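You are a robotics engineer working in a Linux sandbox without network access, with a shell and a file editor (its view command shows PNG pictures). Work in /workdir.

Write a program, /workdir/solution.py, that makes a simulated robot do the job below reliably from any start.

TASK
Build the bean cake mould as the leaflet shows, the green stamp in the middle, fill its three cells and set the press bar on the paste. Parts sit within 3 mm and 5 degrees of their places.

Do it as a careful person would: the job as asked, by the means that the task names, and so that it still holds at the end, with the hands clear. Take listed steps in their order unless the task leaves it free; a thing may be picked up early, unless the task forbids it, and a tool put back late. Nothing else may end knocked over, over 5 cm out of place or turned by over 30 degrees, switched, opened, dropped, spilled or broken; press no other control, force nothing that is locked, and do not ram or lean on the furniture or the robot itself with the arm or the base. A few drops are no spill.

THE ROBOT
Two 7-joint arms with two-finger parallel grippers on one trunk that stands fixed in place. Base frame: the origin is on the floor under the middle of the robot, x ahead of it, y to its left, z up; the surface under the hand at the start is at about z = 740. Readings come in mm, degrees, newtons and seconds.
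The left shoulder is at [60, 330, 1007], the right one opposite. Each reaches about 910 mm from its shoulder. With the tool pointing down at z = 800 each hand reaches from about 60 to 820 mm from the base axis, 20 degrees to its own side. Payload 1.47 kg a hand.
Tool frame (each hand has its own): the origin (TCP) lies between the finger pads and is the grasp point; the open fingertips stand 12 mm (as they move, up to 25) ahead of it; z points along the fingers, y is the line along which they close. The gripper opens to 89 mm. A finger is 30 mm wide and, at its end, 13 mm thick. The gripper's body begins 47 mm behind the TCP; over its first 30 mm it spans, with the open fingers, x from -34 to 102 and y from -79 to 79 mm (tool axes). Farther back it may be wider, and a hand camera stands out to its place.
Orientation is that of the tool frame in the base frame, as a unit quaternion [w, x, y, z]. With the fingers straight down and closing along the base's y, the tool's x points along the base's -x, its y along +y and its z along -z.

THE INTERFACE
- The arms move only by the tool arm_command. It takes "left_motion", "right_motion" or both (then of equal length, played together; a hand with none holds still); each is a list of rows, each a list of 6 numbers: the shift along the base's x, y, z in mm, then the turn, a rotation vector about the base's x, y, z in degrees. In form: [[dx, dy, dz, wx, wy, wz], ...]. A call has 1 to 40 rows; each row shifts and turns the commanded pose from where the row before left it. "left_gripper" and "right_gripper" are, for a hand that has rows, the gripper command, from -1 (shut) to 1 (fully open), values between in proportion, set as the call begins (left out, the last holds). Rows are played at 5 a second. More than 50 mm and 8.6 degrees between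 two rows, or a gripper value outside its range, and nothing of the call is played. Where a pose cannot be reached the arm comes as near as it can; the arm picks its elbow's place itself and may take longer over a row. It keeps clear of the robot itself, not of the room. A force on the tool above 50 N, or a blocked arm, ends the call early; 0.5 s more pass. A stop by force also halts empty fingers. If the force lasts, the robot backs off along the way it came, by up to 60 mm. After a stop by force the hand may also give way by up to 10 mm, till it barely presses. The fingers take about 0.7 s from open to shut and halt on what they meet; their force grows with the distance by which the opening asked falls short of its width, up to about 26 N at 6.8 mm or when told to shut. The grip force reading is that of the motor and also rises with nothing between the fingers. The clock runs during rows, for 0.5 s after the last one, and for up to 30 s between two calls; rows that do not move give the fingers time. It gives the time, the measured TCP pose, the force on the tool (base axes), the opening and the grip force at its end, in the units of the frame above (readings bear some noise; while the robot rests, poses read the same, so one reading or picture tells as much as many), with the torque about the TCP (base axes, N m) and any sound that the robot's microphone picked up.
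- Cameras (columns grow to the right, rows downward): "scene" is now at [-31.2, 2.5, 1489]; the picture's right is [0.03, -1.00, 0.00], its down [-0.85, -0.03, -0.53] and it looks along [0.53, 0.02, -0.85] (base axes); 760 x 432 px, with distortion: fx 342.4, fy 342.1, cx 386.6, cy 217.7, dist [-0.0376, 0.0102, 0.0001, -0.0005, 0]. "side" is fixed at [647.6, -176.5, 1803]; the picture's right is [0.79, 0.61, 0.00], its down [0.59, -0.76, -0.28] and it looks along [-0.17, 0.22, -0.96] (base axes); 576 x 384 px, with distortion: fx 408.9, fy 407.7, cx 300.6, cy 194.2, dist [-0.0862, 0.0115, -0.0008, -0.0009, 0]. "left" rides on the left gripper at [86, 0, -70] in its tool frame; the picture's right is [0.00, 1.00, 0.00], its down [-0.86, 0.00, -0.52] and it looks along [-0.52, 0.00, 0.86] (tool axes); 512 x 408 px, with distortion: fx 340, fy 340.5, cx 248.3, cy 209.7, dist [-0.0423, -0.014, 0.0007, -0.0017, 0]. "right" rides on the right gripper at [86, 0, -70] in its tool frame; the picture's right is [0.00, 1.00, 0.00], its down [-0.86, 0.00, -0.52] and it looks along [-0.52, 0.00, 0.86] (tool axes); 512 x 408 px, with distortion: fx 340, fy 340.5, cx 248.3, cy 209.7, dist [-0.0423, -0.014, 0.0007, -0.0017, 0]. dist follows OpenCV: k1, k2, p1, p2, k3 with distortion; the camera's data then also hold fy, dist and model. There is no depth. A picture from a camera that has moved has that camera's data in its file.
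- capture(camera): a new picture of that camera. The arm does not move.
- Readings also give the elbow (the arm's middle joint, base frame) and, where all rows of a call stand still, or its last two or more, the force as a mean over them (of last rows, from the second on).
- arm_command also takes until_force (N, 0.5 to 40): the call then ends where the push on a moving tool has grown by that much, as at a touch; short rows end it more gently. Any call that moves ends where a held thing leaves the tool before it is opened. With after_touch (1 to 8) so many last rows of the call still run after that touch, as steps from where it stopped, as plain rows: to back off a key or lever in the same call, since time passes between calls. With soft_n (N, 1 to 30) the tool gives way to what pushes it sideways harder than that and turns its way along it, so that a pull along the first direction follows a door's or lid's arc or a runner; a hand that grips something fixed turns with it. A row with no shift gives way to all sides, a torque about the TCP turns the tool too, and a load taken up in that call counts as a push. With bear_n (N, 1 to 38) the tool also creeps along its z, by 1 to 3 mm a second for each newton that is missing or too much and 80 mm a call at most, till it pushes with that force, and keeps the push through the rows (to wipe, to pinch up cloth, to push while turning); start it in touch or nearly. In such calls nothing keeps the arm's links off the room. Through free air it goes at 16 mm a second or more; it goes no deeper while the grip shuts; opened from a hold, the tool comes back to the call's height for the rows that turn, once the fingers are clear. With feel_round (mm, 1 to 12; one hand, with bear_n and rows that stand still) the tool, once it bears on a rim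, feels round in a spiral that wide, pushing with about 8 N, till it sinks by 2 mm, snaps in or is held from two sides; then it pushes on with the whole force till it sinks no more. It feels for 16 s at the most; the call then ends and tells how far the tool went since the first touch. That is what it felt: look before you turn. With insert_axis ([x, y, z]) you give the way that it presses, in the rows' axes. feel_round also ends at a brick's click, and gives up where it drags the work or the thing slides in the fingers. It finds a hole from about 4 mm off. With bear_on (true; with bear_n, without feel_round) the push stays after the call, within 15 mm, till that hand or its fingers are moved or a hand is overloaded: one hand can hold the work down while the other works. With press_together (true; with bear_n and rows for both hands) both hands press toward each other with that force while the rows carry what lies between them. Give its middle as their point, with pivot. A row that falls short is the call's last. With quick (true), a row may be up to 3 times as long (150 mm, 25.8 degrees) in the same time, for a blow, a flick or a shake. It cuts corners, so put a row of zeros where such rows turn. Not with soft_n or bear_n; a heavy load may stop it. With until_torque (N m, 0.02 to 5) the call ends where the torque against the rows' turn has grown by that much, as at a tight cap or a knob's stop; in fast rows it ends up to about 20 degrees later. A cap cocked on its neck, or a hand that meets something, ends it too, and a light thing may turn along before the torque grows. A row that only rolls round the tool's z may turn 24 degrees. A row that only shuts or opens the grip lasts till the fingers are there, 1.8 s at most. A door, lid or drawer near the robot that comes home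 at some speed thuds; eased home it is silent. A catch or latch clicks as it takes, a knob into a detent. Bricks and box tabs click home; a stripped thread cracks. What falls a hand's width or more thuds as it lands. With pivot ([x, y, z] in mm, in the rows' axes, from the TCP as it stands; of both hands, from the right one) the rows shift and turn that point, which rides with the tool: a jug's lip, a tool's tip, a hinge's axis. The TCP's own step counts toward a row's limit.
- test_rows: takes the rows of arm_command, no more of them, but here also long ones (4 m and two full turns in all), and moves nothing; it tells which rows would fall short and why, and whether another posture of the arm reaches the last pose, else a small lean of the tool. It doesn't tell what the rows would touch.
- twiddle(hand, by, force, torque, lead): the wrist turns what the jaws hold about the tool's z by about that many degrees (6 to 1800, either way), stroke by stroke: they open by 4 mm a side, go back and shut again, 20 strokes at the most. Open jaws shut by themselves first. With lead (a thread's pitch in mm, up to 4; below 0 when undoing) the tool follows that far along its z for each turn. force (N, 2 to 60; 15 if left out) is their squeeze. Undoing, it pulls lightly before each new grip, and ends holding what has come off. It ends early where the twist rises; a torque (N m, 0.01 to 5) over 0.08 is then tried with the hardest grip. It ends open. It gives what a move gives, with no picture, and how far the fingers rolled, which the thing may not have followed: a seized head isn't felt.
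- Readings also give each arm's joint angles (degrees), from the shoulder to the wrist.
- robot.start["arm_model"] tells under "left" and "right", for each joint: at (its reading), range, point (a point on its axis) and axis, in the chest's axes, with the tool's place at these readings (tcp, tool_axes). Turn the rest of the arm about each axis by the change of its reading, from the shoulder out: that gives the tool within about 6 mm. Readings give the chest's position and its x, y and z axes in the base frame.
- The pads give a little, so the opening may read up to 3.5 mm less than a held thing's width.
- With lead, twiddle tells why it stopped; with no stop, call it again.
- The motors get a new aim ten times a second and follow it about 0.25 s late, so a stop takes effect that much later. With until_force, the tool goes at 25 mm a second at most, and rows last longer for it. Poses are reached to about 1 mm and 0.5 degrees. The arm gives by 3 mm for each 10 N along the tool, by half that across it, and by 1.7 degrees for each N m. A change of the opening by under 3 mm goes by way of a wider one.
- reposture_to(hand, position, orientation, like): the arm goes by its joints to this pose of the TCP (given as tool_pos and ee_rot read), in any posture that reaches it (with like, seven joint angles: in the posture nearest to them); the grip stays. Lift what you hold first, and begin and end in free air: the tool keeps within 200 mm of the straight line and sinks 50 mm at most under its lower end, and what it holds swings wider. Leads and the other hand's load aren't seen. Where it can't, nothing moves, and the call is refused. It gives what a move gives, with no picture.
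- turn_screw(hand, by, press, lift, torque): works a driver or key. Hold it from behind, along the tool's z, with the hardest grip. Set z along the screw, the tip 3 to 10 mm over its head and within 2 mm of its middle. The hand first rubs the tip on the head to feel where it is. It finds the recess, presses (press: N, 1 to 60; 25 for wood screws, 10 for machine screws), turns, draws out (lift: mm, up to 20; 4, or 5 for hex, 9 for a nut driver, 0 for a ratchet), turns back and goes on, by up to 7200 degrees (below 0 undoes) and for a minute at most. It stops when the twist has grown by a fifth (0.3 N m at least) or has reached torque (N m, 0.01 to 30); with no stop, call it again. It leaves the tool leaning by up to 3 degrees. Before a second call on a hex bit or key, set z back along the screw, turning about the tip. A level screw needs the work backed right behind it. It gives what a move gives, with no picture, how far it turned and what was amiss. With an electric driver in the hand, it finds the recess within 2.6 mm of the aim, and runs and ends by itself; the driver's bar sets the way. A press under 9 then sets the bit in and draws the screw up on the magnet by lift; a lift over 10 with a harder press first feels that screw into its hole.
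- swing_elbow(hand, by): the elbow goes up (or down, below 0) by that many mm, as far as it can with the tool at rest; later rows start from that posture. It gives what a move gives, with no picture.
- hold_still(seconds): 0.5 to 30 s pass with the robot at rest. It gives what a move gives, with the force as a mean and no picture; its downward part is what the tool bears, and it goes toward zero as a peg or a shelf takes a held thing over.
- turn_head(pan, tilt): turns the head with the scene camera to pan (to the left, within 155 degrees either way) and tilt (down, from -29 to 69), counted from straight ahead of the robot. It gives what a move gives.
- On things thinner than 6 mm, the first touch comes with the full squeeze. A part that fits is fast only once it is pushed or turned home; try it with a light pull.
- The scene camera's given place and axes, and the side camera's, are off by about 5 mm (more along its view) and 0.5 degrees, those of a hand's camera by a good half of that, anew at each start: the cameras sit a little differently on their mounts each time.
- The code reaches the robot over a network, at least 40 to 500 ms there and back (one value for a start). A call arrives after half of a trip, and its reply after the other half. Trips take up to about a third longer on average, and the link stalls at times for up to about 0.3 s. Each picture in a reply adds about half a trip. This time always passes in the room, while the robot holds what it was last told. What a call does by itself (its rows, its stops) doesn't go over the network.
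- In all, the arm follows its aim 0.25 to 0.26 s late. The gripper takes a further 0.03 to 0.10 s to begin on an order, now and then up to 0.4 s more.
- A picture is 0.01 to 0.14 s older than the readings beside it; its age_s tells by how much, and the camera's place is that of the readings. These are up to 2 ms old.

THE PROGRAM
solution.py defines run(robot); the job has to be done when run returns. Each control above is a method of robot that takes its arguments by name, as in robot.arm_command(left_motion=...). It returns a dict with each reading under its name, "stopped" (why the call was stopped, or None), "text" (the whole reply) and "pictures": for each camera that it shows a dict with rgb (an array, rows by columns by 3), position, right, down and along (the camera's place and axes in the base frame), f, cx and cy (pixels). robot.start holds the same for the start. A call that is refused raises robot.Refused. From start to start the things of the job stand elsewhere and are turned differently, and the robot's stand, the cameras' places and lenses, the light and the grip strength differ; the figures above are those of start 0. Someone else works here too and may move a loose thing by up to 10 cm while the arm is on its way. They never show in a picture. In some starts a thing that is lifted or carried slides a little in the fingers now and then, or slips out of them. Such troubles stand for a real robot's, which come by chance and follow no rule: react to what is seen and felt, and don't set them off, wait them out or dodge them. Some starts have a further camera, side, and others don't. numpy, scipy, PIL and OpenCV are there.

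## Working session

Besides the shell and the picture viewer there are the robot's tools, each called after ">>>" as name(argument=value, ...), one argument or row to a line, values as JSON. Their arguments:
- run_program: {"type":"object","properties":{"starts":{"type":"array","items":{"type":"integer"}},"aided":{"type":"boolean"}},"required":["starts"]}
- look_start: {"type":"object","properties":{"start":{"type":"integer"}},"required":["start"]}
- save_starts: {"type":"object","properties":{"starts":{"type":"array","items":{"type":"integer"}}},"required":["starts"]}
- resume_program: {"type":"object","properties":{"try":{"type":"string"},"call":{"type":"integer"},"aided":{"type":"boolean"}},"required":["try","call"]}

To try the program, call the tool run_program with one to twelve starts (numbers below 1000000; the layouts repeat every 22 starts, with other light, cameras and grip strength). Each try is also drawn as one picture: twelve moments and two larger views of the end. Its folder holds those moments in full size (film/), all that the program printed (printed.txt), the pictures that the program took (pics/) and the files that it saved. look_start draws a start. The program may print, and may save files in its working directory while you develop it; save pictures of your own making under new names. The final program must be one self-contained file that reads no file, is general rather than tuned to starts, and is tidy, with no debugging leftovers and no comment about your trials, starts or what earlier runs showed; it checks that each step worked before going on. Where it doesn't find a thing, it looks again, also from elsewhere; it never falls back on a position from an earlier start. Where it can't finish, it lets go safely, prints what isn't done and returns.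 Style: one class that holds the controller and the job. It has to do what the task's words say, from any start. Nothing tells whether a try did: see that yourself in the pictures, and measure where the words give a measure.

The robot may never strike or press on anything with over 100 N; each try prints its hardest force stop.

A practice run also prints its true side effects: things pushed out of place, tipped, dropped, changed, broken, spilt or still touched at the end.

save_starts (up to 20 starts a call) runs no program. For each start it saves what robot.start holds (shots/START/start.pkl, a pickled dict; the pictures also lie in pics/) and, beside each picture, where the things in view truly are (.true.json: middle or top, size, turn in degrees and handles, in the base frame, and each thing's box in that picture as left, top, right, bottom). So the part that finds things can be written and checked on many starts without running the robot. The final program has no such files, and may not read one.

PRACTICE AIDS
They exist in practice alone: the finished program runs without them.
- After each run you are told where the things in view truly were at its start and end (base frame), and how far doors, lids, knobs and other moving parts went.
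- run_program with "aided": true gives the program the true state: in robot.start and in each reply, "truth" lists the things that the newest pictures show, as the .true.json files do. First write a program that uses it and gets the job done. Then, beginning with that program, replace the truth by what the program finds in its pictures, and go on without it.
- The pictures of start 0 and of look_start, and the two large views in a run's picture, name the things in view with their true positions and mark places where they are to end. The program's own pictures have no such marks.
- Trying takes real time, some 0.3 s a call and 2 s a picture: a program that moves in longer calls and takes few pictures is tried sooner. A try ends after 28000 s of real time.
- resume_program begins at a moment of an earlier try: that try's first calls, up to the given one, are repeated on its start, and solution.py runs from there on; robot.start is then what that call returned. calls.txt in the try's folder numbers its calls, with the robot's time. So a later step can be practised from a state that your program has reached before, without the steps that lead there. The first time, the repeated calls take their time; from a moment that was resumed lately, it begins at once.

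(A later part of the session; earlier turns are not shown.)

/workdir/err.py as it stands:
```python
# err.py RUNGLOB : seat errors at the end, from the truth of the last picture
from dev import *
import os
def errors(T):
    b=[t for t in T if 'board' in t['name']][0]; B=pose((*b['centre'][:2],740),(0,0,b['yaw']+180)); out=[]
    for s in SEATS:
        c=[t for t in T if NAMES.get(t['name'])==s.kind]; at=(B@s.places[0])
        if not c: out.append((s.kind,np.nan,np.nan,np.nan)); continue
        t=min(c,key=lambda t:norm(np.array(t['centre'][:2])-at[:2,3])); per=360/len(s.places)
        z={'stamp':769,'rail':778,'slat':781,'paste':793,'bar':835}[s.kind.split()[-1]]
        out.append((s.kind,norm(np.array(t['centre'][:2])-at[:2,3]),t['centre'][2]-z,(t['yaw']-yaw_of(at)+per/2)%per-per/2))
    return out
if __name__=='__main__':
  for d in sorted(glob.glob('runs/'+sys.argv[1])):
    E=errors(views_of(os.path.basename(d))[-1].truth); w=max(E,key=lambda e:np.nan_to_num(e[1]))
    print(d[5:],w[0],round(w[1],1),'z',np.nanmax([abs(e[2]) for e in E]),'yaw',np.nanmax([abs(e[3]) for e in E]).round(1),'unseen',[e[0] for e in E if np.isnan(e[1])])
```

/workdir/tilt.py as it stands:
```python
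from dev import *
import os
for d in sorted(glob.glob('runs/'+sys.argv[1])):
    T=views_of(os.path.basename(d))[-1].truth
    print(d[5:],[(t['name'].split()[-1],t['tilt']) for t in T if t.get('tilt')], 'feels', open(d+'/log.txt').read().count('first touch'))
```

View /workdir/pics/m.png

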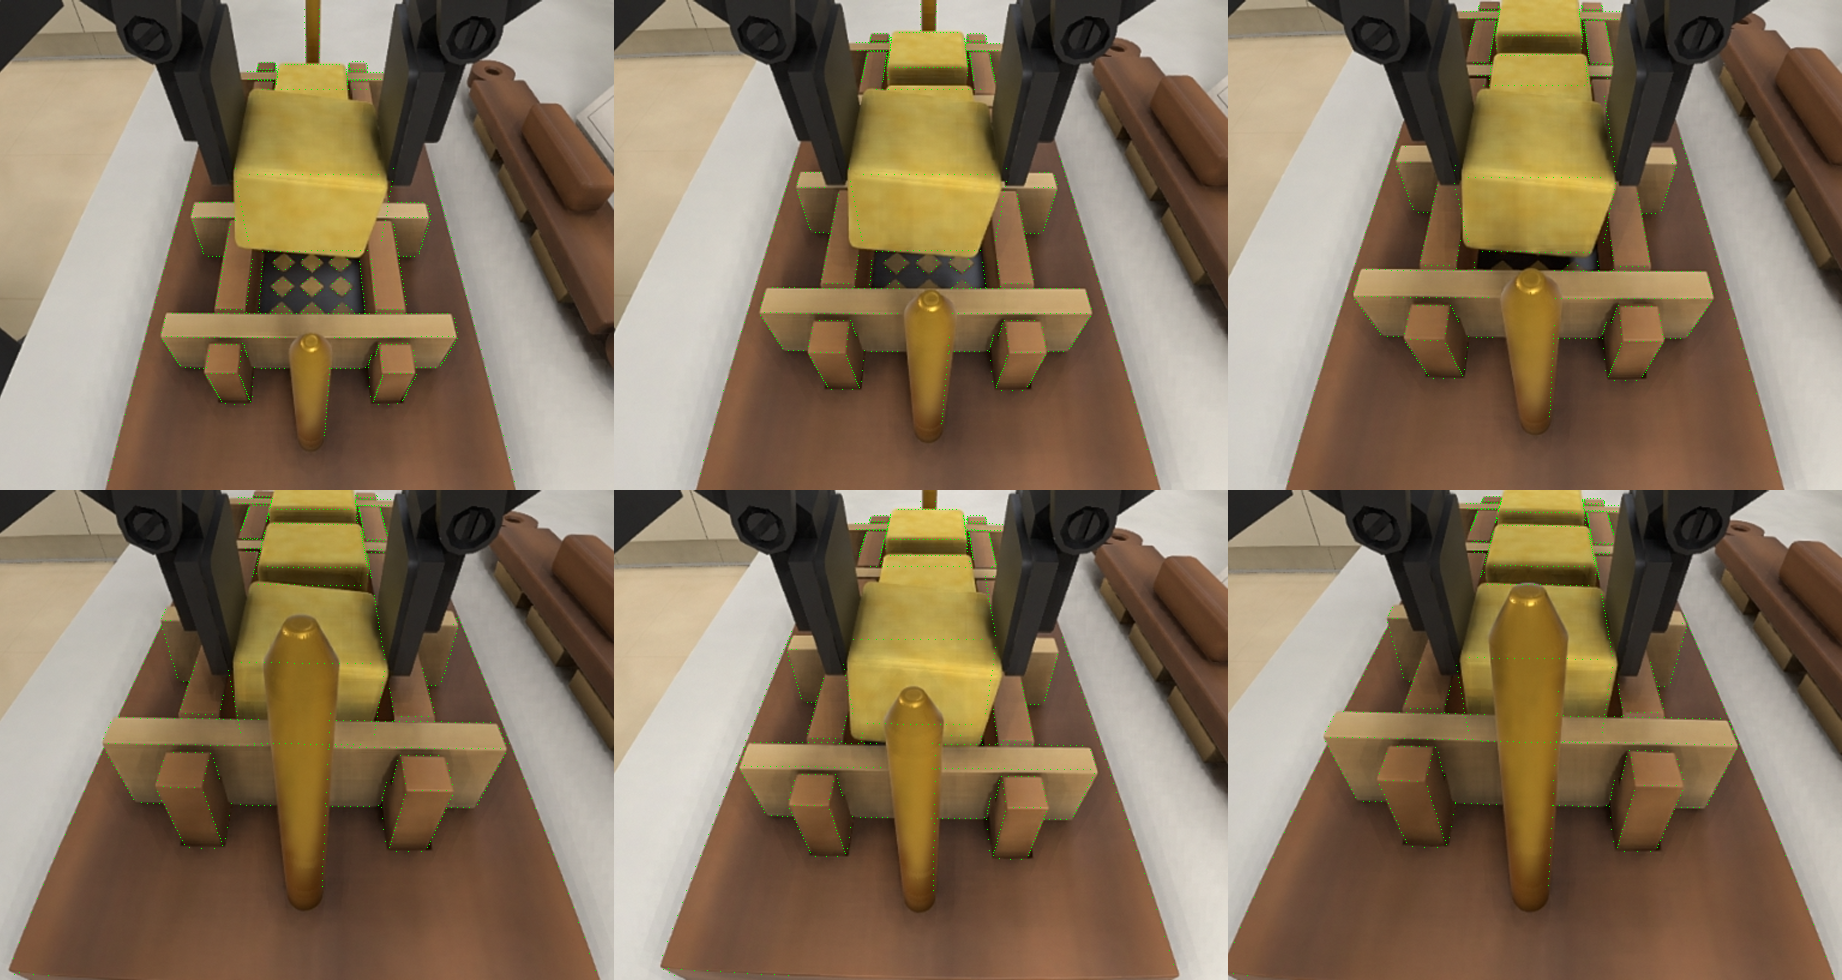

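>>> run_program(
  starts=[1036,1037,1038,1039,1040,1041,1042,1043,1044,1045,1046,1047],
  aided=true,
)

```text
start 1036: the program ran to its end; ended at 677 s after 435 calls; force stops 0; side effects: none; picture: runs/037_start1036/film.png
truly, at the start (base frame, mm): mould board middle [528.0, -105.0, 796.0], turned -91.0 degrees; mould rail middle [497.0, 231.0, 757.0], turned -84.0 degrees; mould rail middle [705.0, 164.0, 757.0], turned 173.0 degrees; cross slat middle [700.0, 286.0, 755.0], turned 122.0 degrees; cross slat middle [445.0, 154.0, 755.0], turned 83.0 degrees; cross slat middle [693.0, 33.0, 755.0], turned 11.0 degrees; cross slat middle [672.0, 84.0, 755.0], turned -9.0 degrees; flower stamp middle [698.0, -371.0, 748.0], turned -66.0 degrees; ring stamp middle [467.0, -328.0, 748.0], turned 161.0 degrees; lattice stamp middle [463.0, -466.0, 748.0], turned -124.0 degrees; bean paste block middle [661.0, -475.0, 757.0], turned -161.0 degrees; bean paste block middle [556.0, -498.0, 761.0], turned -179.0 degrees; bean paste block middle [464.0, -582.0, 757.0], turned 39.0 degrees; press bar middle [694.0, -145.0, 765.0], turned -90.0 degrees; paste tray middle [567.0, -404.0, 744.0], turned -89.0 degrees
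truly, at the end (base frame, mm): mould board middle [528.0, -105.0, 796.0], turned -91.0 degrees; mould rail middle [559.0, -105.0, 778.0], turned -91.0 degrees; mould rail middle [497.0, -105.0, 778.0], turned 89.0 degrees; cross slat middle [527.0, -135.0, 781.0], turned -1.0 degrees; cross slat middle [529.0, -15.0, 781.0], turned -1.0 degrees; cross slat middle [526.0, -195.0, 781.0], turned -1.0 degrees; cross slat middle [528.0, -75.0, 781.0], turned -1.0 degrees; flower stamp middle [530.0, -44.0, 769.0], turned -1.0 degrees; ring stamp middle [529.0, -104.0, 769.0], turned 179.0 degrees; lattice stamp middle [527.0, -164.0, 769.0], turned -91.0 degrees; bean paste block middle [528.0, -105.0, 793.0], turned -91.0 degrees; bean paste block middle [528.0, -44.0, 793.0], turned -91.0 degrees; bean paste block middle [527.0, -165.0, 793.0], turned 89.0 degrees; press bar middle [528.0, -105.0, 835.0], turned -91.0 degrees; bean dumpling pack middle [504.0, 655.0, 749.0], turned -86.0 degrees; paste tray middle [567.0, -404.0, 744.0], turned -89.0 degrees

start 1037: the program ran to its end; ended at 896 s after 427 calls; force stops 0; side effects: none; picture: runs/037_start1037/film.png
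truly, at the start (base frame, mm): mould board middle [523.0, -70.0, 796.0], turned -90.0 degrees; mould rail middle [447.0, 271.0, 757.0], turned -91.0 degrees; mould rail middle [513.0, 246.0, 757.0], turned -83.0 degrees; cross slat middle [666.0, 262.0, 755.0], turned -66.0 degrees; cross slat middle [870.0, 235.0, 755.0], turned 107.0 degrees; cross slat middle [594.0, 188.0, 755.0], turned -65.0 degrees; cross slat middle [716.0, 147.0, 755.0], turned 1.0 degrees; flower stamp middle [466.0, -385.0, 748.0], turned 38.0 degrees; ring stamp middle [521.0, -265.0, 748.0], turned -75.0 degrees; lattice stamp middle [724.0, -245.0, 748.0], turned -99.0 degrees; bean paste block middle [625.0, -394.0, 761.0], turned -12.0 degrees; bean paste block middle [615.0, -466.0, 761.0], turned -6.0 degrees; bean paste block middle [833.0, -346.0, 757.0], turned 39.0 degrees; press bar middle [733.0, -39.0, 765.0], turned -80.0 degrees; paste tray middle [622.0, -373.0, 744.0], turned -91.0 degrees
truly, at the end (base frame, mm): mould board middle [520.0, -71.0, 796.0], turned -89.0 degrees; mould rail middle [489.0, -72.0, 778.0], turned -90.0 degrees; mould rail middle [551.0, -71.0, 778.0], turned -90.0 degrees; cross slat middle [521.0, -161.0, 781.0], turned -179.0 degrees; cross slat middle [521.0, -102.0, 781.0], turned 0.0 degrees; cross slat middle [520.0, -41.0, 781.0], turned 1.0 degrees; cross slat middle [519.0, 19.0, 781.0], turned 1.0 degrees; flower stamp middle [520.0, -11.0, 769.0], turned 91.0 degrees; ring stamp middle [520.0, -71.0, 769.0], turned -89.0 degrees; lattice stamp middle [521.0, -131.0, 769.0], turned -89.0 degrees; bean paste block middle [520.0, -70.0, 793.0], turned 1.0 degrees; bean paste block middle [519.0, -11.0, 793.0], turned 0.0 degrees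; bean paste block middle [520.0, -131.0, 793.0], turned 90.0 degrees; press bar middle [520.0, -71.0, 835.0], turned -90.0 degrees; bean dumpling pack middle [504.0, 705.0, 749.0], turned -86.0 degrees; ribbed tin middle [524.0, -730.0, 759.0], turned -90.0 degrees

start 1038: the program ran to its end; ended at 1046 s after 583 calls; force stops 0; side effects: none; picture: runs/037_start1038/film.png
truly, at the start (base frame, mm): mould board middle [552.0, 32.0, 796.0], turned -96.0 degrees; mould rail middle [494.0, 360.0, 757.0], turned -95.0 degrees; mould rail middle [533.0, 332.0, 757.0], turned -90.0 degrees; cross slat middle [854.0, 301.0, 755.0], turned 121.0 degrees; cross slat middle [438.0, 303.0, 755.0], turned -76.0 degrees; cross slat middle [611.0, 298.0, 755.0], turned -23.0 degrees; cross slat middle [745.0, 364.0, 755.0], turned -42.0 degrees; flower stamp middle [468.0, -389.0, 748.0], turned -176.0 degrees; ring stamp middle [734.0, -249.0, 748.0], turned -100.0 degrees; lattice stamp middle [497.0, -242.0, 748.0], turned 65.0 degrees; bean paste block middle [609.0, -314.0, 761.0], turned -172.0 degrees; bean paste block middle [486.0, -317.0, 757.0], turned -24.0 degrees; bean paste block middle [743.0, -364.0, 757.0], turned 151.0 degrees; press bar middle [714.0, 114.0, 765.0], turned -99.0 degrees; paste tray middle [609.0, -270.0, 744.0], turned -90.0 degrees
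truly, at the end (base frame, mm): mould board middle [546.0, 32.0, 796.0], turned -97.0 degrees; mould rail middle [577.0, 28.0, 778.0], turned -97.0 degrees; mould rail middle [516.0, 36.0, 778.0], turned -97.0 degrees; cross slat middle [543.0, 2.0, 781.0], turned -7.0 degrees; cross slat middle [558.0, 121.0, 781.0], turned 173.0 degrees; cross slat middle [550.0, 62.0, 781.0], turned 173.0 degrees; cross slat middle [535.0, -57.0, 781.0], turned -7.0 degrees; flower stamp middle [553.0, 91.0, 769.0], turned 173.0 degrees; ring stamp middle [546.0, 32.0, 769.0], turned -97.0 degrees; lattice stamp middle [539.0, -27.0, 769.0], turned 83.0 degrees; bean paste block middle [552.0, 91.0, 793.0], turned -97.0 degrees; bean paste block middle [537.0, -28.0, 793.0], turned -7.0 degrees; bean paste block middle [546.0, 32.0, 793.0], turned 173.0 degrees; press bar middle [546.0, 32.0, 835.0], turned -97.0 degrees; ribbed tin middle [524.0, -630.0, 759.0], turned -90.0 degrees

start 1039: the program ran to its end; ended at 18 s after 12 calls; force stops 0; side effects: none; picture: runs/037_start1039/film.png
truly, at the start (base frame, mm): mould board middle [466.0, -20.0, 796.0], turned -93.0 degrees; mould rail middle [416.0, 340.0, 757.0], turned -79.0 degrees; mould rail middle [493.0, 256.0, 757.0], turned -92.0 degrees; cross slat middle [705.0, 288.0, 755.0], turned -25.0 degrees; cross slat middle [566.0, 313.0, 755.0], turned -78.0 degrees; cross slat middle [655.0, 393.0, 755.0], turned 152.0 degrees; cross slat middle [662.0, 146.0, 755.0], turned -110.0 degrees; flower stamp middle [402.0, -390.0, 748.0], turned 179.0 degrees; ring stamp middle [439.0, -248.0, 748.0], turned 87.0 degrees; lattice stamp middle [657.0, -284.0, 748.0], turned 120.0 degrees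; bean paste block middle [752.0, -412.0, 757.0], turned 77.0 degrees; bean paste block middle [472.0, -381.0, 757.0], turned 176.0 degrees; bean paste block middle [673.0, -411.0, 757.0], turned -43.0 degrees; press bar middle [669.0, -72.0, 765.0], turned -84.0 degrees; paste tray middle [559.0, -320.0, 744.0], turned -90.0 degrees
truly, at the end (base frame, mm): mould board middle [466.0, -20.0, 796.0], turned -93.0 degrees; mould rail middle [416.0, 340.0, 757.0], turned -79.0 degrees; mould rail middle [493.0, 256.0, 757.0], turned -92.0 degrees; cross slat middle [705.0, 288.0, 755.0], turned -25.0 degrees; cross slat middle [566.0, 313.0, 755.0], turned -78.0 degrees; cross slat middle [655.0, 393.0, 755.0], turned 152.0 degrees; cross slat middle [662.0, 146.0, 755.0], turned -110.0 degrees; flower stamp middle [402.0, -390.0, 748.0], turned 179.0 degrees; ring stamp middle [439.0, -248.0, 748.0], turned 87.0 degrees; lattice stamp middle [657.0, -284.0, 748.0], turned 120.0 degrees; bean paste block middle [752.0, -412.0, 757.0], turned 77.0 degrees; bean paste block middle [472.0, -381.0, 757.0], turned 176.0 degrees; bean paste block middle [673.0, -411.0, 757.0], turned -43.0 degrees; press bar middle [669.0, -72.0, 765.0], turned -84.0 degrees; ribbed tin middle [474.0, -680.0, 759.0], turned -90.0 degrees; bean dumpling pack middle [454.0, 755.0, 749.0], turned -86.0 degrees
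Stopped because the board was not found. Not seated: green stamp, red stamp, black stamp, rail, rail, slat, slat, slat, slat, paste, paste, paste, press bar.

start 1040: the program ran to its end; ended at 1103 s after 551 calls; force stops 0; side effects: none; picture: runs/037_start1040/film.png
truly, at the start (base frame, mm): mould board middle [590.0, 95.0, 796.0], turned -79.0 degrees; mould rail middle [514.0, 408.0, 757.0], turned -101.0 degrees; mould rail middle [599.0, 477.0, 757.0], turned 94.0 degrees; cross slat middle [749.0, 324.0, 755.0], turned -7.0 degrees; cross slat middle [615.0, 290.0, 755.0], turned 19.0 degrees; cross slat middle [851.0, 469.0, 755.0], turned -57.0 degrees; cross slat middle [767.0, 257.0, 755.0], turned 167.0 degrees; flower stamp middle [779.0, -245.0, 748.0], turned 39.0 degrees; ring stamp middle [533.0, -113.0, 748.0], turned -121.0 degrees; lattice stamp middle [514.0, -208.0, 748.0], turned 74.0 degrees; bean paste block middle [654.0, -237.0, 761.0], turned -132.0 degrees; bean paste block middle [863.0, -281.0, 757.0], turned 118.0 degrees; bean paste block middle [537.0, -329.0, 757.0], turned 150.0 degrees; press bar middle [755.0, -8.0, 765.0], turned -92.0 degrees; paste tray middle [644.0, -234.0, 744.0], turned -89.0 degrees
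truly, at the end (base frame, mm): mould board middle [588.0, 93.0, 796.0], turned -80.0 degrees; mould rail middle [557.0, 87.0, 778.0], turned -79.0 degrees; mould rail middle [618.0, 98.0, 778.0], turned 101.0 degrees; cross slat middle [604.0, 4.0, 781.0], turned 11.0 degrees; cross slat middle [571.0, 181.0, 781.0], turned 11.0 degrees; cross slat middle [593.0, 63.0, 781.0], turned 10.0 degrees; cross slat middle [582.0, 122.0, 781.0], turned -170.0 degrees; flower stamp middle [577.0, 152.0, 769.0], turned 100.0 degrees; ring stamp middle [588.0, 93.0, 769.0], turned -80.0 degrees; lattice stamp middle [599.0, 34.0, 769.0], turned 100.0 degrees; bean paste block middle [589.0, 93.0, 793.0], turned -80.0 degrees; bean paste block middle [599.0, 33.0, 793.0], turned -170.0 degrees; bean paste block middle [577.0, 152.0, 793.0], turned -170.0 degrees; press bar middle [588.0, 93.0, 835.0], turned -80.0 degrees; ribbed tin middle [574.0, -580.0, 759.0], turned -90.0 degrees

start 1041: the program ran to its end; ended at 913 s after 463 calls; force stops 0; side effects: none; picture: runs/037_start1041/film.png
truly, at the start (base frame, mm): mould board middle [520.0, -47.0, 796.0], turned -94.0 degrees; mould rail middle [434.0, 230.0, 757.0], turned -90.0 degrees; mould rail middle [505.0, 404.0, 757.0], turned -92.0 degrees; cross slat middle [673.0, 152.0, 755.0], turned 177.0 degrees; cross slat middle [392.0, 113.0, 755.0], turned -83.0 degrees; cross slat middle [612.0, 227.0, 755.0], turned 23.0 degrees; cross slat middle [747.0, 240.0, 755.0], turned -9.0 degrees; flower stamp middle [415.0, -489.0, 748.0], turned 60.0 degrees; ring stamp middle [658.0, -300.0, 748.0], turned 129.0 degrees; lattice stamp middle [397.0, -250.0, 748.0], turned -59.0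 degrees; bean paste block middle [408.0, -340.0, 757.0], turned -14.0 degrees; bean paste block middle [526.0, -405.0, 761.0], turned -8.0 degrees; bean paste block middle [629.0, -401.0, 757.0], turned 45.0 degrees; press bar middle [645.0, -28.0, 765.0], turned -90.0 degrees; paste tray middle [512.0, -347.0, 744.0], turned -91.0 degrees
truly, at the end (base frame, mm): mould board middle [518.0, -50.0, 796.0], turned -94.0 degrees; mould rail middle [549.0, -52.0, 778.0], turned -94.0 degrees; mould rail middle [487.0, -48.0, 778.0], turned -94.0 degrees; cross slat middle [512.0, -139.0, 781.0], turned 176.0 degrees; cross slat middle [516.0, -80.0, 781.0], turned -4.0 degrees; cross slat middle [524.0, 40.0, 781.0], turned -3.0 degrees; cross slat middle [520.0, -20.0, 781.0], turned -4.0 degrees; flower stamp middle [522.0, 11.0, 769.0], turned 86.0 degrees; ring stamp middle [518.0, -50.0, 769.0], turned 176.0 degrees; lattice stamp middle [514.0, -109.0, 769.0], turned -94.0 degrees; bean paste block middle [514.0, -110.0, 793.0], turned -4.0 degrees; bean paste block middle [522.0, 11.0, 793.0], turned -3.0 degrees; bean paste block middle [519.0, -49.0, 793.0], turned 86.0 degrees; press bar middle [519.0, -50.0, 835.0], turned -94.0 degrees; bean dumpling pack middle [454.0, 705.0, 749.0], turned -86.0 degrees; ribbed tin middle [474.0, -730.0, 759.0], turned -90.0 degrees

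start 1042: the program ran to its end; ended at 754 s after 456 calls; force stops 0; side effects: none; picture: runs/037_start1042/film.png
truly, at the start (base frame, mm): mould board middle [521.0, 24.0, 796.0], turned -92.0 degrees; mould rail middle [468.0, 313.0, 757.0], turned -103.0 degrees; mould rail middle [529.0, 378.0, 757.0], turned -94.0 degrees; cross slat middle [829.0, 399.0, 755.0], turned 171.0 degrees; cross slat middle [650.0, 383.0, 755.0], turned -104.0 degrees; cross slat middle [691.0, 174.0, 755.0], turned 172.0 degrees; cross slat middle [712.0, 246.0, 755.0], turned 179.0 degrees; flower stamp middle [483.0, -296.0, 748.0], turned -175.0 degrees; ring stamp middle [489.0, -192.0, 748.0], turned -14.0 degrees; lattice stamp middle [491.0, -376.0, 748.0], turned 176.0 degrees; bean paste block middle [705.0, -386.0, 757.0], turned 40.0 degrees; bean paste block middle [827.0, -259.0, 757.0], turned 25.0 degrees; bean paste block middle [742.0, -237.0, 757.0], turned -167.0 degrees; press bar middle [702.0, -1.0, 765.0], turned -95.0 degrees; paste tray middle [609.0, -270.0, 744.0], turned -90.0 degrees
truly, at the end (base frame, mm): mould board middle [520.0, 23.0, 796.0], turned -92.0 degrees; mould rail middle [489.0, 24.0, 778.0], turned -92.0 degrees; mould rail middle [551.0, 22.0, 778.0], turned -92.0 degrees; cross slat middle [517.0, -67.0, 781.0], turned -2.0 degrees; cross slat middle [523.0, 113.0, 781.0], turned 178.0 degrees; cross slat middle [520.0, -8.0, 781.0], turned 178.0 degrees; cross slat middle [522.0, 53.0, 781.0], turned 178.0 degrees; flower stamp middle [522.0, 84.0, 769.0], turned 178.0 degrees; ring stamp middle [520.0, 24.0, 769.0], turned -2.0 degrees; lattice stamp middle [518.0, -36.0, 769.0], turned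 178.0 degrees; bean paste block middle [520.0, 24.0, 793.0], turned 88.0 degrees; bean paste block middle [518.0, -37.0, 793.0], turned 88.0 degrees; bean paste block middle [522.0, 84.0, 793.0], turned -92.0 degrees; press bar middle [520.0, 23.0, 835.0], turned -92.0 degrees; ribbed tin middle [524.0, -630.0, 759.0], turned -90.0 degrees

start 1043: the program ran to its end; ended at 805 s after 464 calls; force stops 0; side effects: none; picture: runs/037_start1043/film.png
truly, at the start (base frame, mm): mould board middle [578.0, -67.0, 796.0], turned -95.0 degrees; mould rail middle [477.0, 263.0, 757.0], turned -73.0 degrees; mould rail middle [544.0, 230.0, 757.0], turned -90.0 degrees; cross slat middle [664.0, 346.0, 755.0], turned 110.0 degrees; cross slat middle [803.0, 216.0, 755.0], turned -15.0 degrees; cross slat middle [642.0, 242.0, 755.0], turned 5.0 degrees; cross slat middle [787.0, 321.0, 755.0], turned 105.0 degrees; flower stamp middle [504.0, -506.0, 748.0], turned -159.0 degrees; ring stamp middle [507.0, -295.0, 748.0], turned -75.0 degrees; lattice stamp middle [490.0, -429.0, 748.0], turned 119.0 degrees; bean paste block middle [728.0, -269.0, 757.0], turned 142.0 degrees; bean paste block middle [766.0, -425.0, 757.0], turned 125.0 degrees; bean paste block middle [600.0, -386.0, 761.0], turned 117.0 degrees; press bar middle [714.0, -26.0, 765.0], turned 90.0 degrees; bean dumpling pack middle [504.0, 705.0, 749.0], turned -86.0 degrees; paste tray middle [609.0, -370.0, 744.0], turned -90.0 degrees
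truly, at the end (base frame, mm): mould board middle [575.0, -69.0, 796.0], turned -96.0 degrees; mould rail middle [544.0, -66.0, 778.0], turned -96.0 degrees; mould rail middle [605.0, -73.0, 778.0], turned -96.0 degrees; cross slat middle [565.0, -158.0, 781.0], turned -6.0 degrees; cross slat middle [578.0, -40.0, 781.0], turned -6.0 degrees; cross slat middle [584.0, 20.0, 781.0], turned -6.0 degrees; cross slat middle [572.0, -100.0, 781.0], turned 174.0 degrees; flower stamp middle [580.0, -10.0, 769.0], turned 174.0 degrees; ring stamp middle [575.0, -69.0, 769.0], turned -96.0 degrees; lattice stamp middle [569.0, -129.0, 769.0], turned 174.0 degrees; bean paste block middle [574.0, -68.0, 793.0], turned 174.0 degrees; bean paste block middle [569.0, -129.0, 793.0], turned 174.0 degrees; bean paste block middle [581.0, -10.0, 793.0], turned 174.0 degrees; press bar middle [574.0, -69.0, 835.0], turned 84.0 degrees; bean dumpling pack middle [504.0, 705.0, 749.0], turned -86.0 degrees; ribbed tin middle [524.0, -730.0, 759.0], turned -90.0 degrees

start 1044: the program ran to its end; ended at 963 s after 454 calls; force stops 0; side effects: none; picture: runs/037_start1044/film.png
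truly, at the start (base frame, mm): mould board middle [623.0, -23.0, 796.0], turned -95.0 degrees; mould rail middle [508.0, 57.0, 757.0], turned -90.0 degrees; mould rail middle [570.0, 283.0, 757.0], turned -104.0 degrees; cross slat middle [659.0, 348.0, 755.0], turned 115.0 degrees; cross slat middle [832.0, 298.0, 755.0], turned 54.0 degrees; cross slat middle [497.0, 373.0, 755.0], turned 96.0 degrees; cross slat middle [760.0, 472.0, 755.0], turned 111.0 degrees; flower stamp middle [513.0, -411.0, 748.0], turned 2.0 degrees; ring stamp middle [532.0, -237.0, 748.0], turned 164.0 degrees; lattice stamp middle [529.0, -325.0, 748.0], turned -110.0 degrees; bean paste block middle [840.0, -312.0, 757.0], turned -110.0 degrees; bean paste block middle [512.0, -484.0, 757.0], turned 131.0 degrees; bean paste block middle [647.0, -257.0, 761.0], turned 165.0 degrees; press bar middle [765.0, -100.0, 765.0], turned -95.0 degrees; paste tray middle [638.0, -318.0, 744.0], turned -88.0 degrees
truly, at the end (base frame, mm): mould board middle [622.0, -24.0, 796.0], turned -95.0 degrees; mould rail middle [652.0, -27.0, 778.0], turned -95.0 degrees; mould rail middle [590.0, -21.0, 778.0], turned -95.0 degrees; cross slat middle [630.0, 66.0, 781.0], turned -5.0 degrees; cross slat middle [618.0, -55.0, 781.0], turned -5.0 degrees; cross slat middle [614.0, -113.0, 781.0], turned -5.0 degrees; cross slat middle [624.0, 6.0, 781.0], turned -5.0 degrees; flower stamp middle [627.0, 36.0, 769.0], turned -5.0 degrees; ring stamp middle [622.0, -23.0, 769.0], turned 175.0 degrees; lattice stamp middle [617.0, -84.0, 769.0], turned -95.0 degrees; bean paste block middle [616.0, -82.0, 793.0], turned 175.0 degrees; bean paste block middle [627.0, 36.0, 793.0], turned 175.0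 degrees; bean paste block middle [621.0, -24.0, 793.0], turned 175.0 degrees; press bar middle [621.0, -24.0, 835.0], turned -95.0 degrees; ribbed tin middle [574.0, -680.0, 759.0], turned -90.0 degrees

start 1045: the program ran to its end; ended at 824 s after 463 calls; force stops 0; side effects: none; picture: runs/037_start1045/film.png
truly, at the start (base frame, mm): mould board middle [479.0, 1.0, 796.0], turned -98.0 degrees; mould rail middle [400.0, 322.0, 757.0], turned -85.0 degrees; mould rail middle [465.0, 402.0, 757.0], turned 89.0 degrees; cross slat middle [689.0, 311.0, 755.0], turned -87.0 degrees; cross slat middle [519.0, 290.0, 755.0], turned 92.0 degrees; cross slat middle [634.0, 431.0, 755.0], turned -35.0 degrees; cross slat middle [684.0, 180.0, 755.0], turned 12.0 degrees; flower stamp middle [463.0, -444.0, 748.0], turned 143.0 degrees; ring stamp middle [461.0, -228.0, 748.0], turned -78.0 degrees; lattice stamp middle [430.0, -351.0, 748.0], turned 38.0 degrees; bean paste block middle [696.0, -264.0, 757.0], turned 129.0 degrees; bean paste block middle [572.0, -396.0, 761.0], turned -175.0 degrees; bean paste block middle [651.0, -347.0, 757.0], turned 52.0 degrees; press bar middle [699.0, -64.0, 765.0], turned -90.0 degrees; paste tray middle [559.0, -320.0, 744.0], turned -90.0 degrees
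truly, at the end (base frame, mm): mould board middle [479.0, 1.0, 796.0], turned -98.0 degrees; mould rail middle [449.0, 6.0, 778.0], turned -98.0 degrees; mould rail middle [510.0, -3.0, 778.0], turned 82.0 degrees; cross slat middle [466.0, -88.0, 781.0], turned 172.0 degrees; cross slat middle [492.0, 90.0, 781.0], turned -8.0 degrees; cross slat middle [475.0, -28.0, 781.0], turned -8.0 degrees; cross slat middle [484.0, 32.0, 781.0], turned -8.0 degrees; flower stamp middle [487.0, 60.0, 769.0], turned 172.0 degrees; ring stamp middle [479.0, 2.0, 769.0], turned -98.0 degrees; lattice stamp middle [470.0, -58.0, 769.0], turned 82.0 degrees; bean paste block middle [477.0, 2.0, 793.0], turned 172.0 degrees; bean paste block middle [470.0, -58.0, 793.0], turned -98.0 degrees; bean paste block middle [488.0, 61.0, 793.0], turned 82.0 degrees; press bar middle [479.0, 2.0, 835.0], turned -98.0 degrees; ribbed tin middle [474.0, -680.0, 759.0], turned -90.0 degrees; bean dumpling pack middle [454.0, 755.0, 749.0], turned -86.0 degrees

start 1046: the program ran to its end; ended at 989 s after 539 calls; force stops 0; side effects: none; picture: runs/037_start1046/film.png
truly, at the start (base frame, mm): mould board middle [567.0, -65.0, 796.0], turned -90.0 degrees; mould rail middle [426.0, 241.0, 757.0], turned -91.0 degrees; mould rail middle [585.0, 212.0, 757.0], turned -91.0 degrees; cross slat middle [739.0, 132.0, 755.0], turned 178.0 degrees; cross slat middle [677.0, 209.0, 755.0], turned 162.0 degrees; cross slat middle [542.0, 391.0, 755.0], turned -48.0 degrees; cross slat middle [516.0, 169.0, 755.0], turned 107.0 degrees; flower stamp middle [441.0, -476.0, 748.0], turned -164.0 degrees; ring stamp middle [504.0, -269.0, 748.0], turned 23.0 degrees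; lattice stamp middle [473.0, -406.0, 748.0], turned -91.0 degrees; bean paste block middle [616.0, -340.0, 761.0], turned -69.0 degrees; bean paste block middle [707.0, -262.0, 757.0], turned 97.0 degrees; bean paste block middle [814.0, -411.0, 757.0], turned -26.0 degrees; press bar middle [721.0, -31.0, 765.0], turned -87.0 degrees; paste tray middle [603.0, -395.0, 744.0], turned -93.0 degrees
truly, at the end (base frame, mm): mould board middle [565.0, -66.0, 796.0], turned -90.0 degrees; mould rail middle [533.0, -66.0, 778.0], turned -90.0 degrees; mould rail middle [595.0, -66.0, 778.0], turned -90.0 degrees; cross slat middle [564.0, -96.0, 781.0], turned -180.0 degrees; cross slat middle [564.0, -156.0, 781.0], turned -180.0 degrees; cross slat middle [564.0, 24.0, 781.0], turned -180.0 degrees; cross slat middle [564.0, -36.0, 781.0], turned -180.0 degrees; flower stamp middle [565.0, -5.0, 769.0], turned -180.0 degrees; ring stamp middle [565.0, -65.0, 769.0], turned 90.0 degrees; lattice stamp middle [565.0, -126.0, 769.0], turned -90.0 degrees; bean paste block middle [564.0, -5.0, 793.0], turned 0.0 degrees; bean paste block middle [565.0, -65.0, 793.0], turned 90.0 degrees; bean paste block middle [564.0, -125.0, 793.0], turned -90.0 degrees; press bar middle [564.0, -65.0, 835.0], turned -90.0 degrees; bean dumpling pack middle [504.0, 705.0, 749.0], turned -86.0 degrees; ribbed tin middle [524.0, -730.0, 759.0], turned -90.0 degrees

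start 1047: the program ran to its end; ended at 815 s after 419 calls; force stops 0; side effects: none; picture: runs/037_start1047/film.png
truly, at the start (base frame, mm): mould board middle [621.0, 86.0, 796.0], turned -98.0 degrees; mould rail middle [528.0, 425.0, 757.0], turned -84.0 degrees; mould rail middle [580.0, 393.0, 757.0], turned -95.0 degrees; cross slat middle [814.0, 491.0, 755.0], turned 118.0 degrees; cross slat middle [654.0, 502.0, 755.0], turned -85.0 degrees; cross slat middle [714.0, 372.0, 755.0], turned 11.0 degrees; cross slat middle [736.0, 320.0, 755.0], turned 5.0 degrees; flower stamp middle [540.0, -307.0, 748.0], turned -123.0 degrees; ring stamp middle [507.0, -204.0, 748.0], turned -6.0 degrees; lattice stamp middle [561.0, -115.0, 748.0], turned -26.0 degrees; bean paste block middle [771.0, -269.0, 757.0], turned 152.0 degrees; bean paste block middle [650.0, -302.0, 761.0], turned 42.0 degrees; bean paste block middle [749.0, -121.0, 757.0], turned -80.0 degrees; press bar middle [772.0, 64.0, 765.0], turned -91.0 degrees; bean dumpling pack middle [554.0, 855.0, 749.0], turned -86.0 degrees
truly, at the end (base frame, mm): mould board middle [621.0, 86.0, 796.0], turned -98.0 degrees; mould rail middle [652.0, 82.0, 778.0], turned -98.0 degrees; mould rail middle [591.0, 91.0, 778.0], turned -98.0 degrees; cross slat middle [617.0, 57.0, 781.0], turned -8.0 degrees; cross slat middle [625.0, 117.0, 781.0], turned 172.0 degrees; cross slat middle [609.0, -2.0, 781.0], turned -8.0 degrees; cross slat middle [634.0, 176.0, 781.0], turned -8.0 degrees; flower stamp middle [630.0, 146.0, 769.0], turned -98.0 degrees; ring stamp middle [621.0, 86.0, 769.0], turned -8.0 degrees; lattice stamp middle [612.0, 26.0, 769.0], turned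 -8.0 degrees; bean paste block middle [630.0, 146.0, 793.0], turned 172.0 degrees; bean paste block middle [622.0, 87.0, 793.0], turned 82.0 degrees; bean paste block middle [612.0, 26.0, 793.0], turned -8.0 degrees; press bar middle [621.0, 86.0, 835.0], turned -98.0 degrees; ribbed tin middle [574.0, -580.0, 759.0], turned -90.0 degrees
```

```bash
cd /workdir; python3 sm.py '037*' | grep .; python3 err.py '037*'; python3 tilt.py '037*' | grep -v '\[\]'
```

```text
037_start1036 g r b r r s slatLv70/l24: SLIDE(v74 1,2,-0) ok; s s p p p p 
037_start1037 g r b r r s s s s p p p p 
037_start1038 g r b r r s slatLv70/l24: <it does not go in v87 last 542 -57 35 board -90 2> [v91 437 302 15 t0] slatLv94/l24: <it does not go in v109 last 544 -57 48 board -89 -2> [v113 438 300 15 t0] slatLv116/l24: bsup0.45@v128 ok8; slatLv129: SLIDE(v134 0,3,-3) SLIDE(v136 -2,2,3) ok; s p p p p 
037_start1039 <UNFINISHED> 
037_start1040 greenRv14: <it does not go in v31 last 588 98 25 board 4 0> [v35 534 -112 8 t0] g redRv43/l6: SLIDE(v47 0,-1,4) SLIDE(v48 -2,4,-3) ok; blackRv51: <no longer there v53 last 514 -208 -0 board -282 129> [v56 555 -132 8 t0] b r r s slatLv98/l24: SLIDE(v102 0,2,-2) ok; slatLv107: SLIDE(v113 -0,3,0) ok; s p p p pressRv153/l20/c6: <not lifted v156 last 761 -8 63 board -130 -152> [v159 777 -9 25 t0] pressRv162/l20: sup0.65@v169 ok; 
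037_start1041 g r b r r s s s s pasteRv108: SLIDE(v113 2,-1,-3) ok; p p p 
037_start1042 g redRv23: <no longer there v25 last 482 -297 -0 board -321 27> [v28 494 -215 8 t0] r b r r s s s s p p p p 
037_start1043 g r blackRv32: <no longer there v34 last 490 -428 -0 board -365 57> [v37 529 -504 8 t0] b r r s s s s p p p p 
037_start1044 greenRv14: <no longer there v16 last 532 -236 -0 board -221 70> [v19 535 -198 8 t0] greenRv19: SLIDE(v23 0,1,4) SLIDE(v25 -2,3,-2) ok; r b railLv48: SLIDE(v53 -1,6,-0) ok; r slatLv69/l24: SLIDE(v74 -1,4,-1) ok; s s slatLv95/l30: SLIDE(v99 -0,3,-1) ok; p pasteRv115: SLIDE(v120 -0,3,0) ok; p p 
037_start1045 g r b r r slatLv62/l24: SLIDE(v67 0,2,1) ok; slatLv72/l24: SLIDE(v76 0,2,0) ok; s s pasteRv99: <no longer there v101 last 651 -347 -1 board -320 -221> [v104 670 -436 17 t0] p p p p 
037_start1046 missing ['rail'] leaflet 788 -152 740 0 0 1 greenRv14: <no longer there v16 last 504 -268 -0 board -204 63> [v19 462 -315 8 t0] greenRv19: <not carried over v22 last 630 -151 69 board -86 -63> [v25 632 -164 34 t0] g r b <SEARCH #192 v57 rail ['426 241 740 0 0 89', '584 211 740 -0 -0 89']> r r s s s s p p pasteRv129/l8/c-8: sup0.59@v133 sup0.68@v134 sup0.68@v135 SLIDE(v136 6,0,-15) SLIDE(v137 1,-2,9) SLIDE(v138 -3,5,1) sup0.62@v139 sup0.58@v141 SLIDE(v142 0,1,-3) <it does not go in v142 last 565 -124 38 board -58 -1> [v145 700 -266 17 t0] p p 
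037_start1047 greenRv14: SLIDE(v18 -0,4,-0) ok; r b railLv41: SLIDE(v45 -0,4,0) ok; r s slatLv69/l24: SLIDE(v75 -0,3,-3) ok; s s p p pasteRv114/l8: SLIDE(v118 -2,4,3) ok; pressLv125/l20/c-6: SLIDE(v129 4,-2,-3) SLIDE(v131 -2,3,2) ok; 
037_start1036 paste 1.5 z 0.0 yaw 0.0 unseen []
037_start1037 slat 1.1 z 0.0 yaw 1.0 unseen []
037_start1038 paste 1.7 z 0.0 yaw 0.0 unseen []
037_start1039 red stamp 435.1 z 70.0 yaw 73.0 unseen []
037_start1040 slat 1.5 z 0.0 yaw 1.0 unseen []
037_start1041 paste 1.4 z 0.0 yaw 1.0 unseen []
037_start1042 slat 1.5 z 0.0 yaw 0.0 unseen []
037_start1043 red stamp 1.4 z 0.0 yaw 0.0 unseen []
037_start1044 paste 1.9 z 0.0 yaw 0.0 unseen []
037_start1045 paste 2.2 z 0.0 yaw 0.0 unseen []
037_start1046 paste 1.4 z 0.0 yaw 0.0 unseen []
037_start1047 paste 1.4 z 0.0 yaw 0.0 unseen []
037_start1046 [('slat', 3)] feels 4
```

```bash
cd /workdir; sed -n 1,214p src/b_vision.py
```

```text
# ---------------------------------------------------------------- pictures

RESTING = (5, 5, 0.05, 0.02, 0.02, 5)  # the spread of a pose that can only slide and turn on its support


def white_of(rgb):
    """The colour of the white table in a picture, or None where too little of it shows."""
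    pixels = rgb[::4, ::4].reshape(-1, 3).astype(np.float32)
    top = pixels.max(1)
    pale = (top - pixels.min(1) < 0.2 * top) & (top > 0.65 * np.percentile(top, 97))
    return np.median(pixels[pale], axis=0) if pale.mean() > 0.04 else None


def colour_maps(rgb, white, scale):
    """For each colour of a part, how well each pixel fits it, from 0 to 1 (scale: pixels a mm)."""
    balanced = cv2.GaussianBlur(rgb, (0, 0), 0.7) / white.astype(np.float32)
    hue, saturation, value = cv2.split(cv2.cvtColor(balanced, cv2.COLOR_RGB2HSV))
    hue = np.where(hue > 300, hue - 360, hue)

    def within(channel, low, high, soft):
        return np.clip(np.minimum(channel - low, high - channel) / soft + 0.5, 0, 1)

    def morph(field, kind, size):
        return cv2.morphologyEx(field, kind, np.ones((int(size * scale) | 1,) * 2))

    tinted = within(saturation, 0.2, 2, 0.1) * within(value, 0.1, 9, 0.05)
    maps = {
        "tinted": tinted,
        "wood": within(saturation, 0.14, 2, 0.1) * within(value, 0.1, 9, 0.05) * within(hue, 3, 33, 4),
        "pale wood": tinted * within(hue, 31, 44, 4) * within(saturation, 0, 0.68, 0.1),
        "yellow": within(saturation, 0.33, 2, 0.1) * within(hue, 43, 66, 4),
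        "green": within(saturation, 0.12, 2, 0.08) * within(hue, 80, 175, 10),
        "red": tinted * within(hue, -25, 6, 4),
        "gilt": tinted * within(hue, 26, 72, 4),
        "rule": np.clip(20 * (cv2.blur(value, (7, 7)) - value), 0, 1),
    }
    maps["tan wood"] = maps["wood"] * (0.55 + 0.45 * within(hue, 24.5, 40, 3))
    blue = within(saturation, 0.065, 0.3, 0.04) * within(hue, 200, 250, 10) * within(value, 0.98, 9, 0.1)
    maps["tray"] = morph(np.maximum(blue, maps["yellow"]), cv2.MORPH_CLOSE, 25)
    # The stamps bear gilt patterns. The black one turns grey in glare, so its pattern stands for it.
    warm = tinted * within(hue, 0, 100, 4)
    for name in ("green", "red"):
        maps[name] = np.maximum(maps[name], warm * morph(morph(maps[name], cv2.MORPH_OPEN, 2), cv2.MORPH_CLOSE, 46))
    taken = np.maximum(morph(warm, cv2.MORPH_OPEN, 16), np.maximum(maps["green"], maps["red"]))
    pattern = morph(tinted * within(hue, 28, 55, 4) * (1 - morph(taken, cv2.MORPH_DILATE, 5)), cv2.MORPH_CLOSE, 15)
    between = pattern * (1 - morph(tinted, cv2.MORPH_DILATE, 2))
    level, share = (cv2.blur(field, (int(50 * scale),) * 2) for field in (value * between, between))
    plate = morph(pattern, cv2.MORPH_DILATE, 28) * within(value - level / (share + 1e-5), -1, 0.13, 0.1) * (1 - tinted)
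    dark = morph(within(value, -1, 0.35, 0.1) * within(saturation, -1, 0.3, 0.1), cv2.MORPH_OPEN, 9)
    grey = 0.2 * within(value, -1, 0.8, 0.1) * (1 - tinted)
    maps["black"] = np.max([morph(pattern, cv2.MORPH_DILATE, 5), plate, dark, grey], axis=0)
    return maps


def project(view, points):
    """Pixels of points given in the camera's frame, and whether each lies in the picture."""
    depth = np.maximum(points[..., 2], 1e-3)
    x, y = np.clip(points[..., 0] / depth, -2, 2), np.clip(points[..., 1] / depth, -2, 2)
    k1, k2, p1, p2 = view.distortion
    r = x * x + y * y
    gain = 1 + r * (k1 + k2 * r)
    u = view.focal[0] * (x * gain + 2 * p1 * x * y + p2 * (r + 2 * x * x)) + view.centre[0]
    v = view.focal[1] * (y * gain + 2 * p2 * x * y + p1 * (r + 2 * y * y)) + view.centre[1]
    rows, columns = view.rgb.shape[:2]
    inside = (depth > 10) & (r < 2.5) & (u > 3) & (v > 3) & (u < columns - 4) & (v < rows - 4)
    return np.stack([u, v], -1), inside


def covered(view, solids):
    """The pixels that solids (pose, boxes, margin) cover."""
    mask = np.zeros(view.rgb.shape[:2], np.uint8)
    for where, boxes, margin in solids:
        for one in boxes:
            points = mapped(inv(view.pose) @ where, corners([one + [[-margin], [margin]]]))
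            pixels = points[:, :2] / np.maximum(points[:, 2:], 5) * view.focal + view.centre
            if points[:, 2].max() > 5:
                cv2.fillConvexPoly(mask, cv2.convexHull(pixels.round().astype(np.int32)), 1)
    return mask > 0


def colour_at(view, field, points):
    """A map's values at points in the camera's frame; NaN outside the picture."""
    pixels, inside = project(view, points)
    pixels = np.where(inside[..., None], pixels + 0.5, 0).astype(np.int32)
    return np.where(inside, field[pixels[..., 1], pixels[..., 0]], np.nan)


def facing(edges, eye):
    """Which edges face the eye, which of them are contours, and the way out of the shape there."""
    sight = unit(eye - edges[:, 0])
    first, second = (sight * edges[:, 2]).sum(-1), (sight * edges[:, 3]).sum(-1)
    contour = first * second < 0
    outward = np.where(contour[..., None], np.abs(second)[..., None] * edges[:, 2]
                       + np.abs(first)[..., None] * edges[:, 3], edges[:, 2] + edges[:, 3])
    return np.maximum(first, second) > 0, contour, unit(outward)


def outline_scores(views, fields, shape, poses):
    """For each pose, how well the part's colour fills its contour and ends there (at most 1)."""
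    edges = shape.outline.astype(np.float32)
    total, seen, expected = np.zeros((3, len(poses)))
    for view, field in zip(views, fields):
        local = (inv(view.pose) @ poses).astype(np.float32)
        back, origin = local[:, :3, :3].transpose(0, 2, 1), local[:, None, :3, 3]
        _, contour, outward = facing(edges, -origin @ local[:, :3, :3])
        step = np.maximum(3.0, 1.5 * origin[..., 2:] / view.focal[0]).astype(np.float32) * outward
        inner = colour_at(view, field, (edges[:, 0] - step) @ back + origin)
        outer = colour_at(view, field, (edges[:, 0] + step) @ back + origin)
        known = contour & ~np.isnan(inner)
        total += np.where(known, inner * (1 - 0.7 * np.nan_to_num(outer, nan=0.3)), 0).sum(1)
        seen += known.sum(1)
        expected = np.maximum(expected, contour.sum(1))
    return total / np.maximum(seen, 0.5 * expected)


def visible_edges(view, shape, where, solids):
    """Points, tangents, ways out and weights of the edge samples that show in a view (in the part's frame)."""
    eye = (inv(where) @ view.pose)[:3, 3]
    shown, contour, outward = facing(shape.edges, eye)
    sharp = (shape.edges[:, 2] * shape.edges[:, 3]).sum(1) < 0.8
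    keep = contour | (shown & sharp & (shape.edges[:, 4, 0] < 4))
    keep &= project(view, mapped(inv(view.pose) @ where, shape.edges[:, 0]))[1]
    edges, contour, outward = shape.edges[keep], contour[keep], outward[keep]
    keep = ~hidden(shape.boxes, edges[:, 0], eye, -0.1)
    for other, boxes, margin in solids:
        to_other = inv(other) @ where
        keep &= ~hidden(boxes, mapped(to_other, edges[:, 0]), mapped(to_other, eye), margin)
    points = edges[:, 0] + edges[:, 4] * (outward - edges[:, 2] - edges[:, 3])
    weights = np.where(contour, 1.0, 0.5 / np.maximum(1, edges[:, 4, 0]))
    return points[keep], edges[keep, 1], outward[keep], weights[keep]


def find_edges(view, field, pixels, normals, contour, reach):
    """Offset along each normal to the likeliest edge within reach pixels, its strength, the brightness there.

    On a contour, an edge where the part's colour ends counts for more.
    """
    offsets = np.arange(-reach - 1.75, reach + 1.76, 0.25)

    def along(image, aside):
        start = pixels + aside * normals[:, ::-1] * (-1, 1)
        grid = (start[:, None] + offsets[:, None] * normals[:, None]).astype(np.float32)
        return cv2.remap(image, grid, None, cv2.INTER_CUBIC, borderMode=cv2.BORDER_REPLICATE)

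    profile, colour = sum(along(view.rgb, aside) for aside in (-1, 0, 1))[:, 3:-3] / 3, along(field, 0)
    slope = norm(profile[:, 4:] - profile[:, :-4], axis=2)
    before, middle, after, offsets = slope[:, :-2], slope[:, 1:-1], slope[:, 2:], offsets[6:-6]
    merit = ((middle > before) & (middle >= after)) * np.sqrt(middle) * np.exp(-(offsets / reach) ** 2)
    merit *= 1 + 2 * contour[:, None] * np.clip(colour[:, :-12] - colour[:, 12:], 0, 1)
    best = np.arange(len(merit)), merit.argmax(1)
    bend = np.minimum(before[best] - 2 * middle[best] + after[best], -1e-6)
    fraction = np.clip(0.5 * (before[best] - after[best]) / bend, -1, 1)
    return offsets[best[1]] + 0.25 * fraction, middle[best] * (merit[best] > 0), profile.max((1, 2))


def edge_equations(view, shape, where, frame, solids, reach):
    """Per edge sample: how it moves (px) per twist about the frame; offset, weight, strength, direction."""
    points, tangents, outward, weights = visible_edges(view, shape, where, view.hand + solids)
    if not len(points):
        return np.zeros((0, 10))
    lengthwise = np.abs(tangents[:, 0]) > 0.9
    to_frame, to_camera = inv(frame) @ where, inv(view.pose) @ frame
    points, tangents, outward = mapped(to_frame, points), tangents @ to_frame[:3, :3].T, outward @ to_frame[:3, :3].T
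    in_camera = mapped(to_camera, points)
    pixels = project(view, in_camera)[0]
    rates = np.stack([project(view, in_camera + 0.01 * axis)[0] - pixels for axis in to_camera[:3, :3].T], -1) * 100
    normals = unit((rates @ tangents[..., None])[..., 0])[:, ::-1] * (-1, 1)
    normals *= np.where(normals[:, None] @ rates @ outward[..., None] < 0, -1, 1)[:, 0]
    gradient = (normals[:, None] @ rates)[:, 0]
    reach = np.clip(max(reach, 0.7) * view.focal[0] / np.median(in_camera[:, 2]), 2, 16)
    offsets, strength, brightness = find_edges(view, view.maps[shape.colour], pixels, normals, weights == 1, reach)
    weights = weights * np.sqrt(np.clip((brightness - 30) / 50, 0.05, 1))
    return np.c_[gradient, np.radians(np.cross(points, gradient)), offsets, weights, strength, lengthwise]


def fit_edges(views, shape, guess, frame, spread, solids=(), reaches=(4, 2.5, 1.5, 0.8, 0.5)):
    """Refine a pose on the edges, held to the guess by its spread (six values about the frame).

    Gives the pose and its support: the share of its edges that the pictures confirm, of those along
    its length or of the others, whichever is less.
    """
    stiffness = np.diag(1.0 / np.square(spread))
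    where = guess
    for reach in reaches:
        rows = np.concatenate([edge_equations(view, shape, where, frame, list(solids), reach) for view in views])
        if len(rows) < 15:
            return guess, 0.0
        rates, offsets, weights, strength, lengthwise = rows[:, :6], *rows[:, 6:].T
        drift = twist_of(inv(frame) @ where @ inv(guess) @ frame)
        step = np.zeros(6)
        for tolerance in np.maximum(0.35, np.percentile(np.abs(offsets), 75) * np.array([2, 1, 0.7, 0.5, 0.35])):
            trust = 4 * weights * np.clip((strength - 3) / 20, 0, 1) / (1 + ((offsets - rates @ step) / tolerance) ** 2)
            step = np.linalg.solve(rates.T * trust @ rates + stiffness, rates.T * trust @ offsets - stiffness @ drift)
        where = frame @ pose(step[:3], step[3:]) @ inv(frame) @ where
    agrees = (np.abs(offsets - rates @ step) < np.maximum(1.1, 0.6 * norm(rates[:, :3], axis=1))) & (strength > 5)
    confirmed_weight, all_weight = (np.bincount(lengthwise.astype(int), weights ** 2 * some, 2) for some in (agrees, 1))
    overall = confirmed_weight.sum() / (all_weight.sum() + 2)
    return where, np.min((confirmed_weight + 3 * overall) / (all_weight + 3))


def colour_fields(views, colour, solids=()):
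    """Each view's map of a colour, NaN where the hand or one of the solids covers it."""
    return [np.where(covered(view, view.hand + list(solids)), np.nan, view.maps[colour]) for view in views]


def twist_poses(twists):
    moves = np.tile(np.eye(4), (len(twists), 1, 1))
    moves[:, :3, :3] = Rotation.from_rotvec(twists[:, 3:], degrees=True).as_matrix()
    moves[:, :3, 3] = twists[:, :3]
    return moves
```

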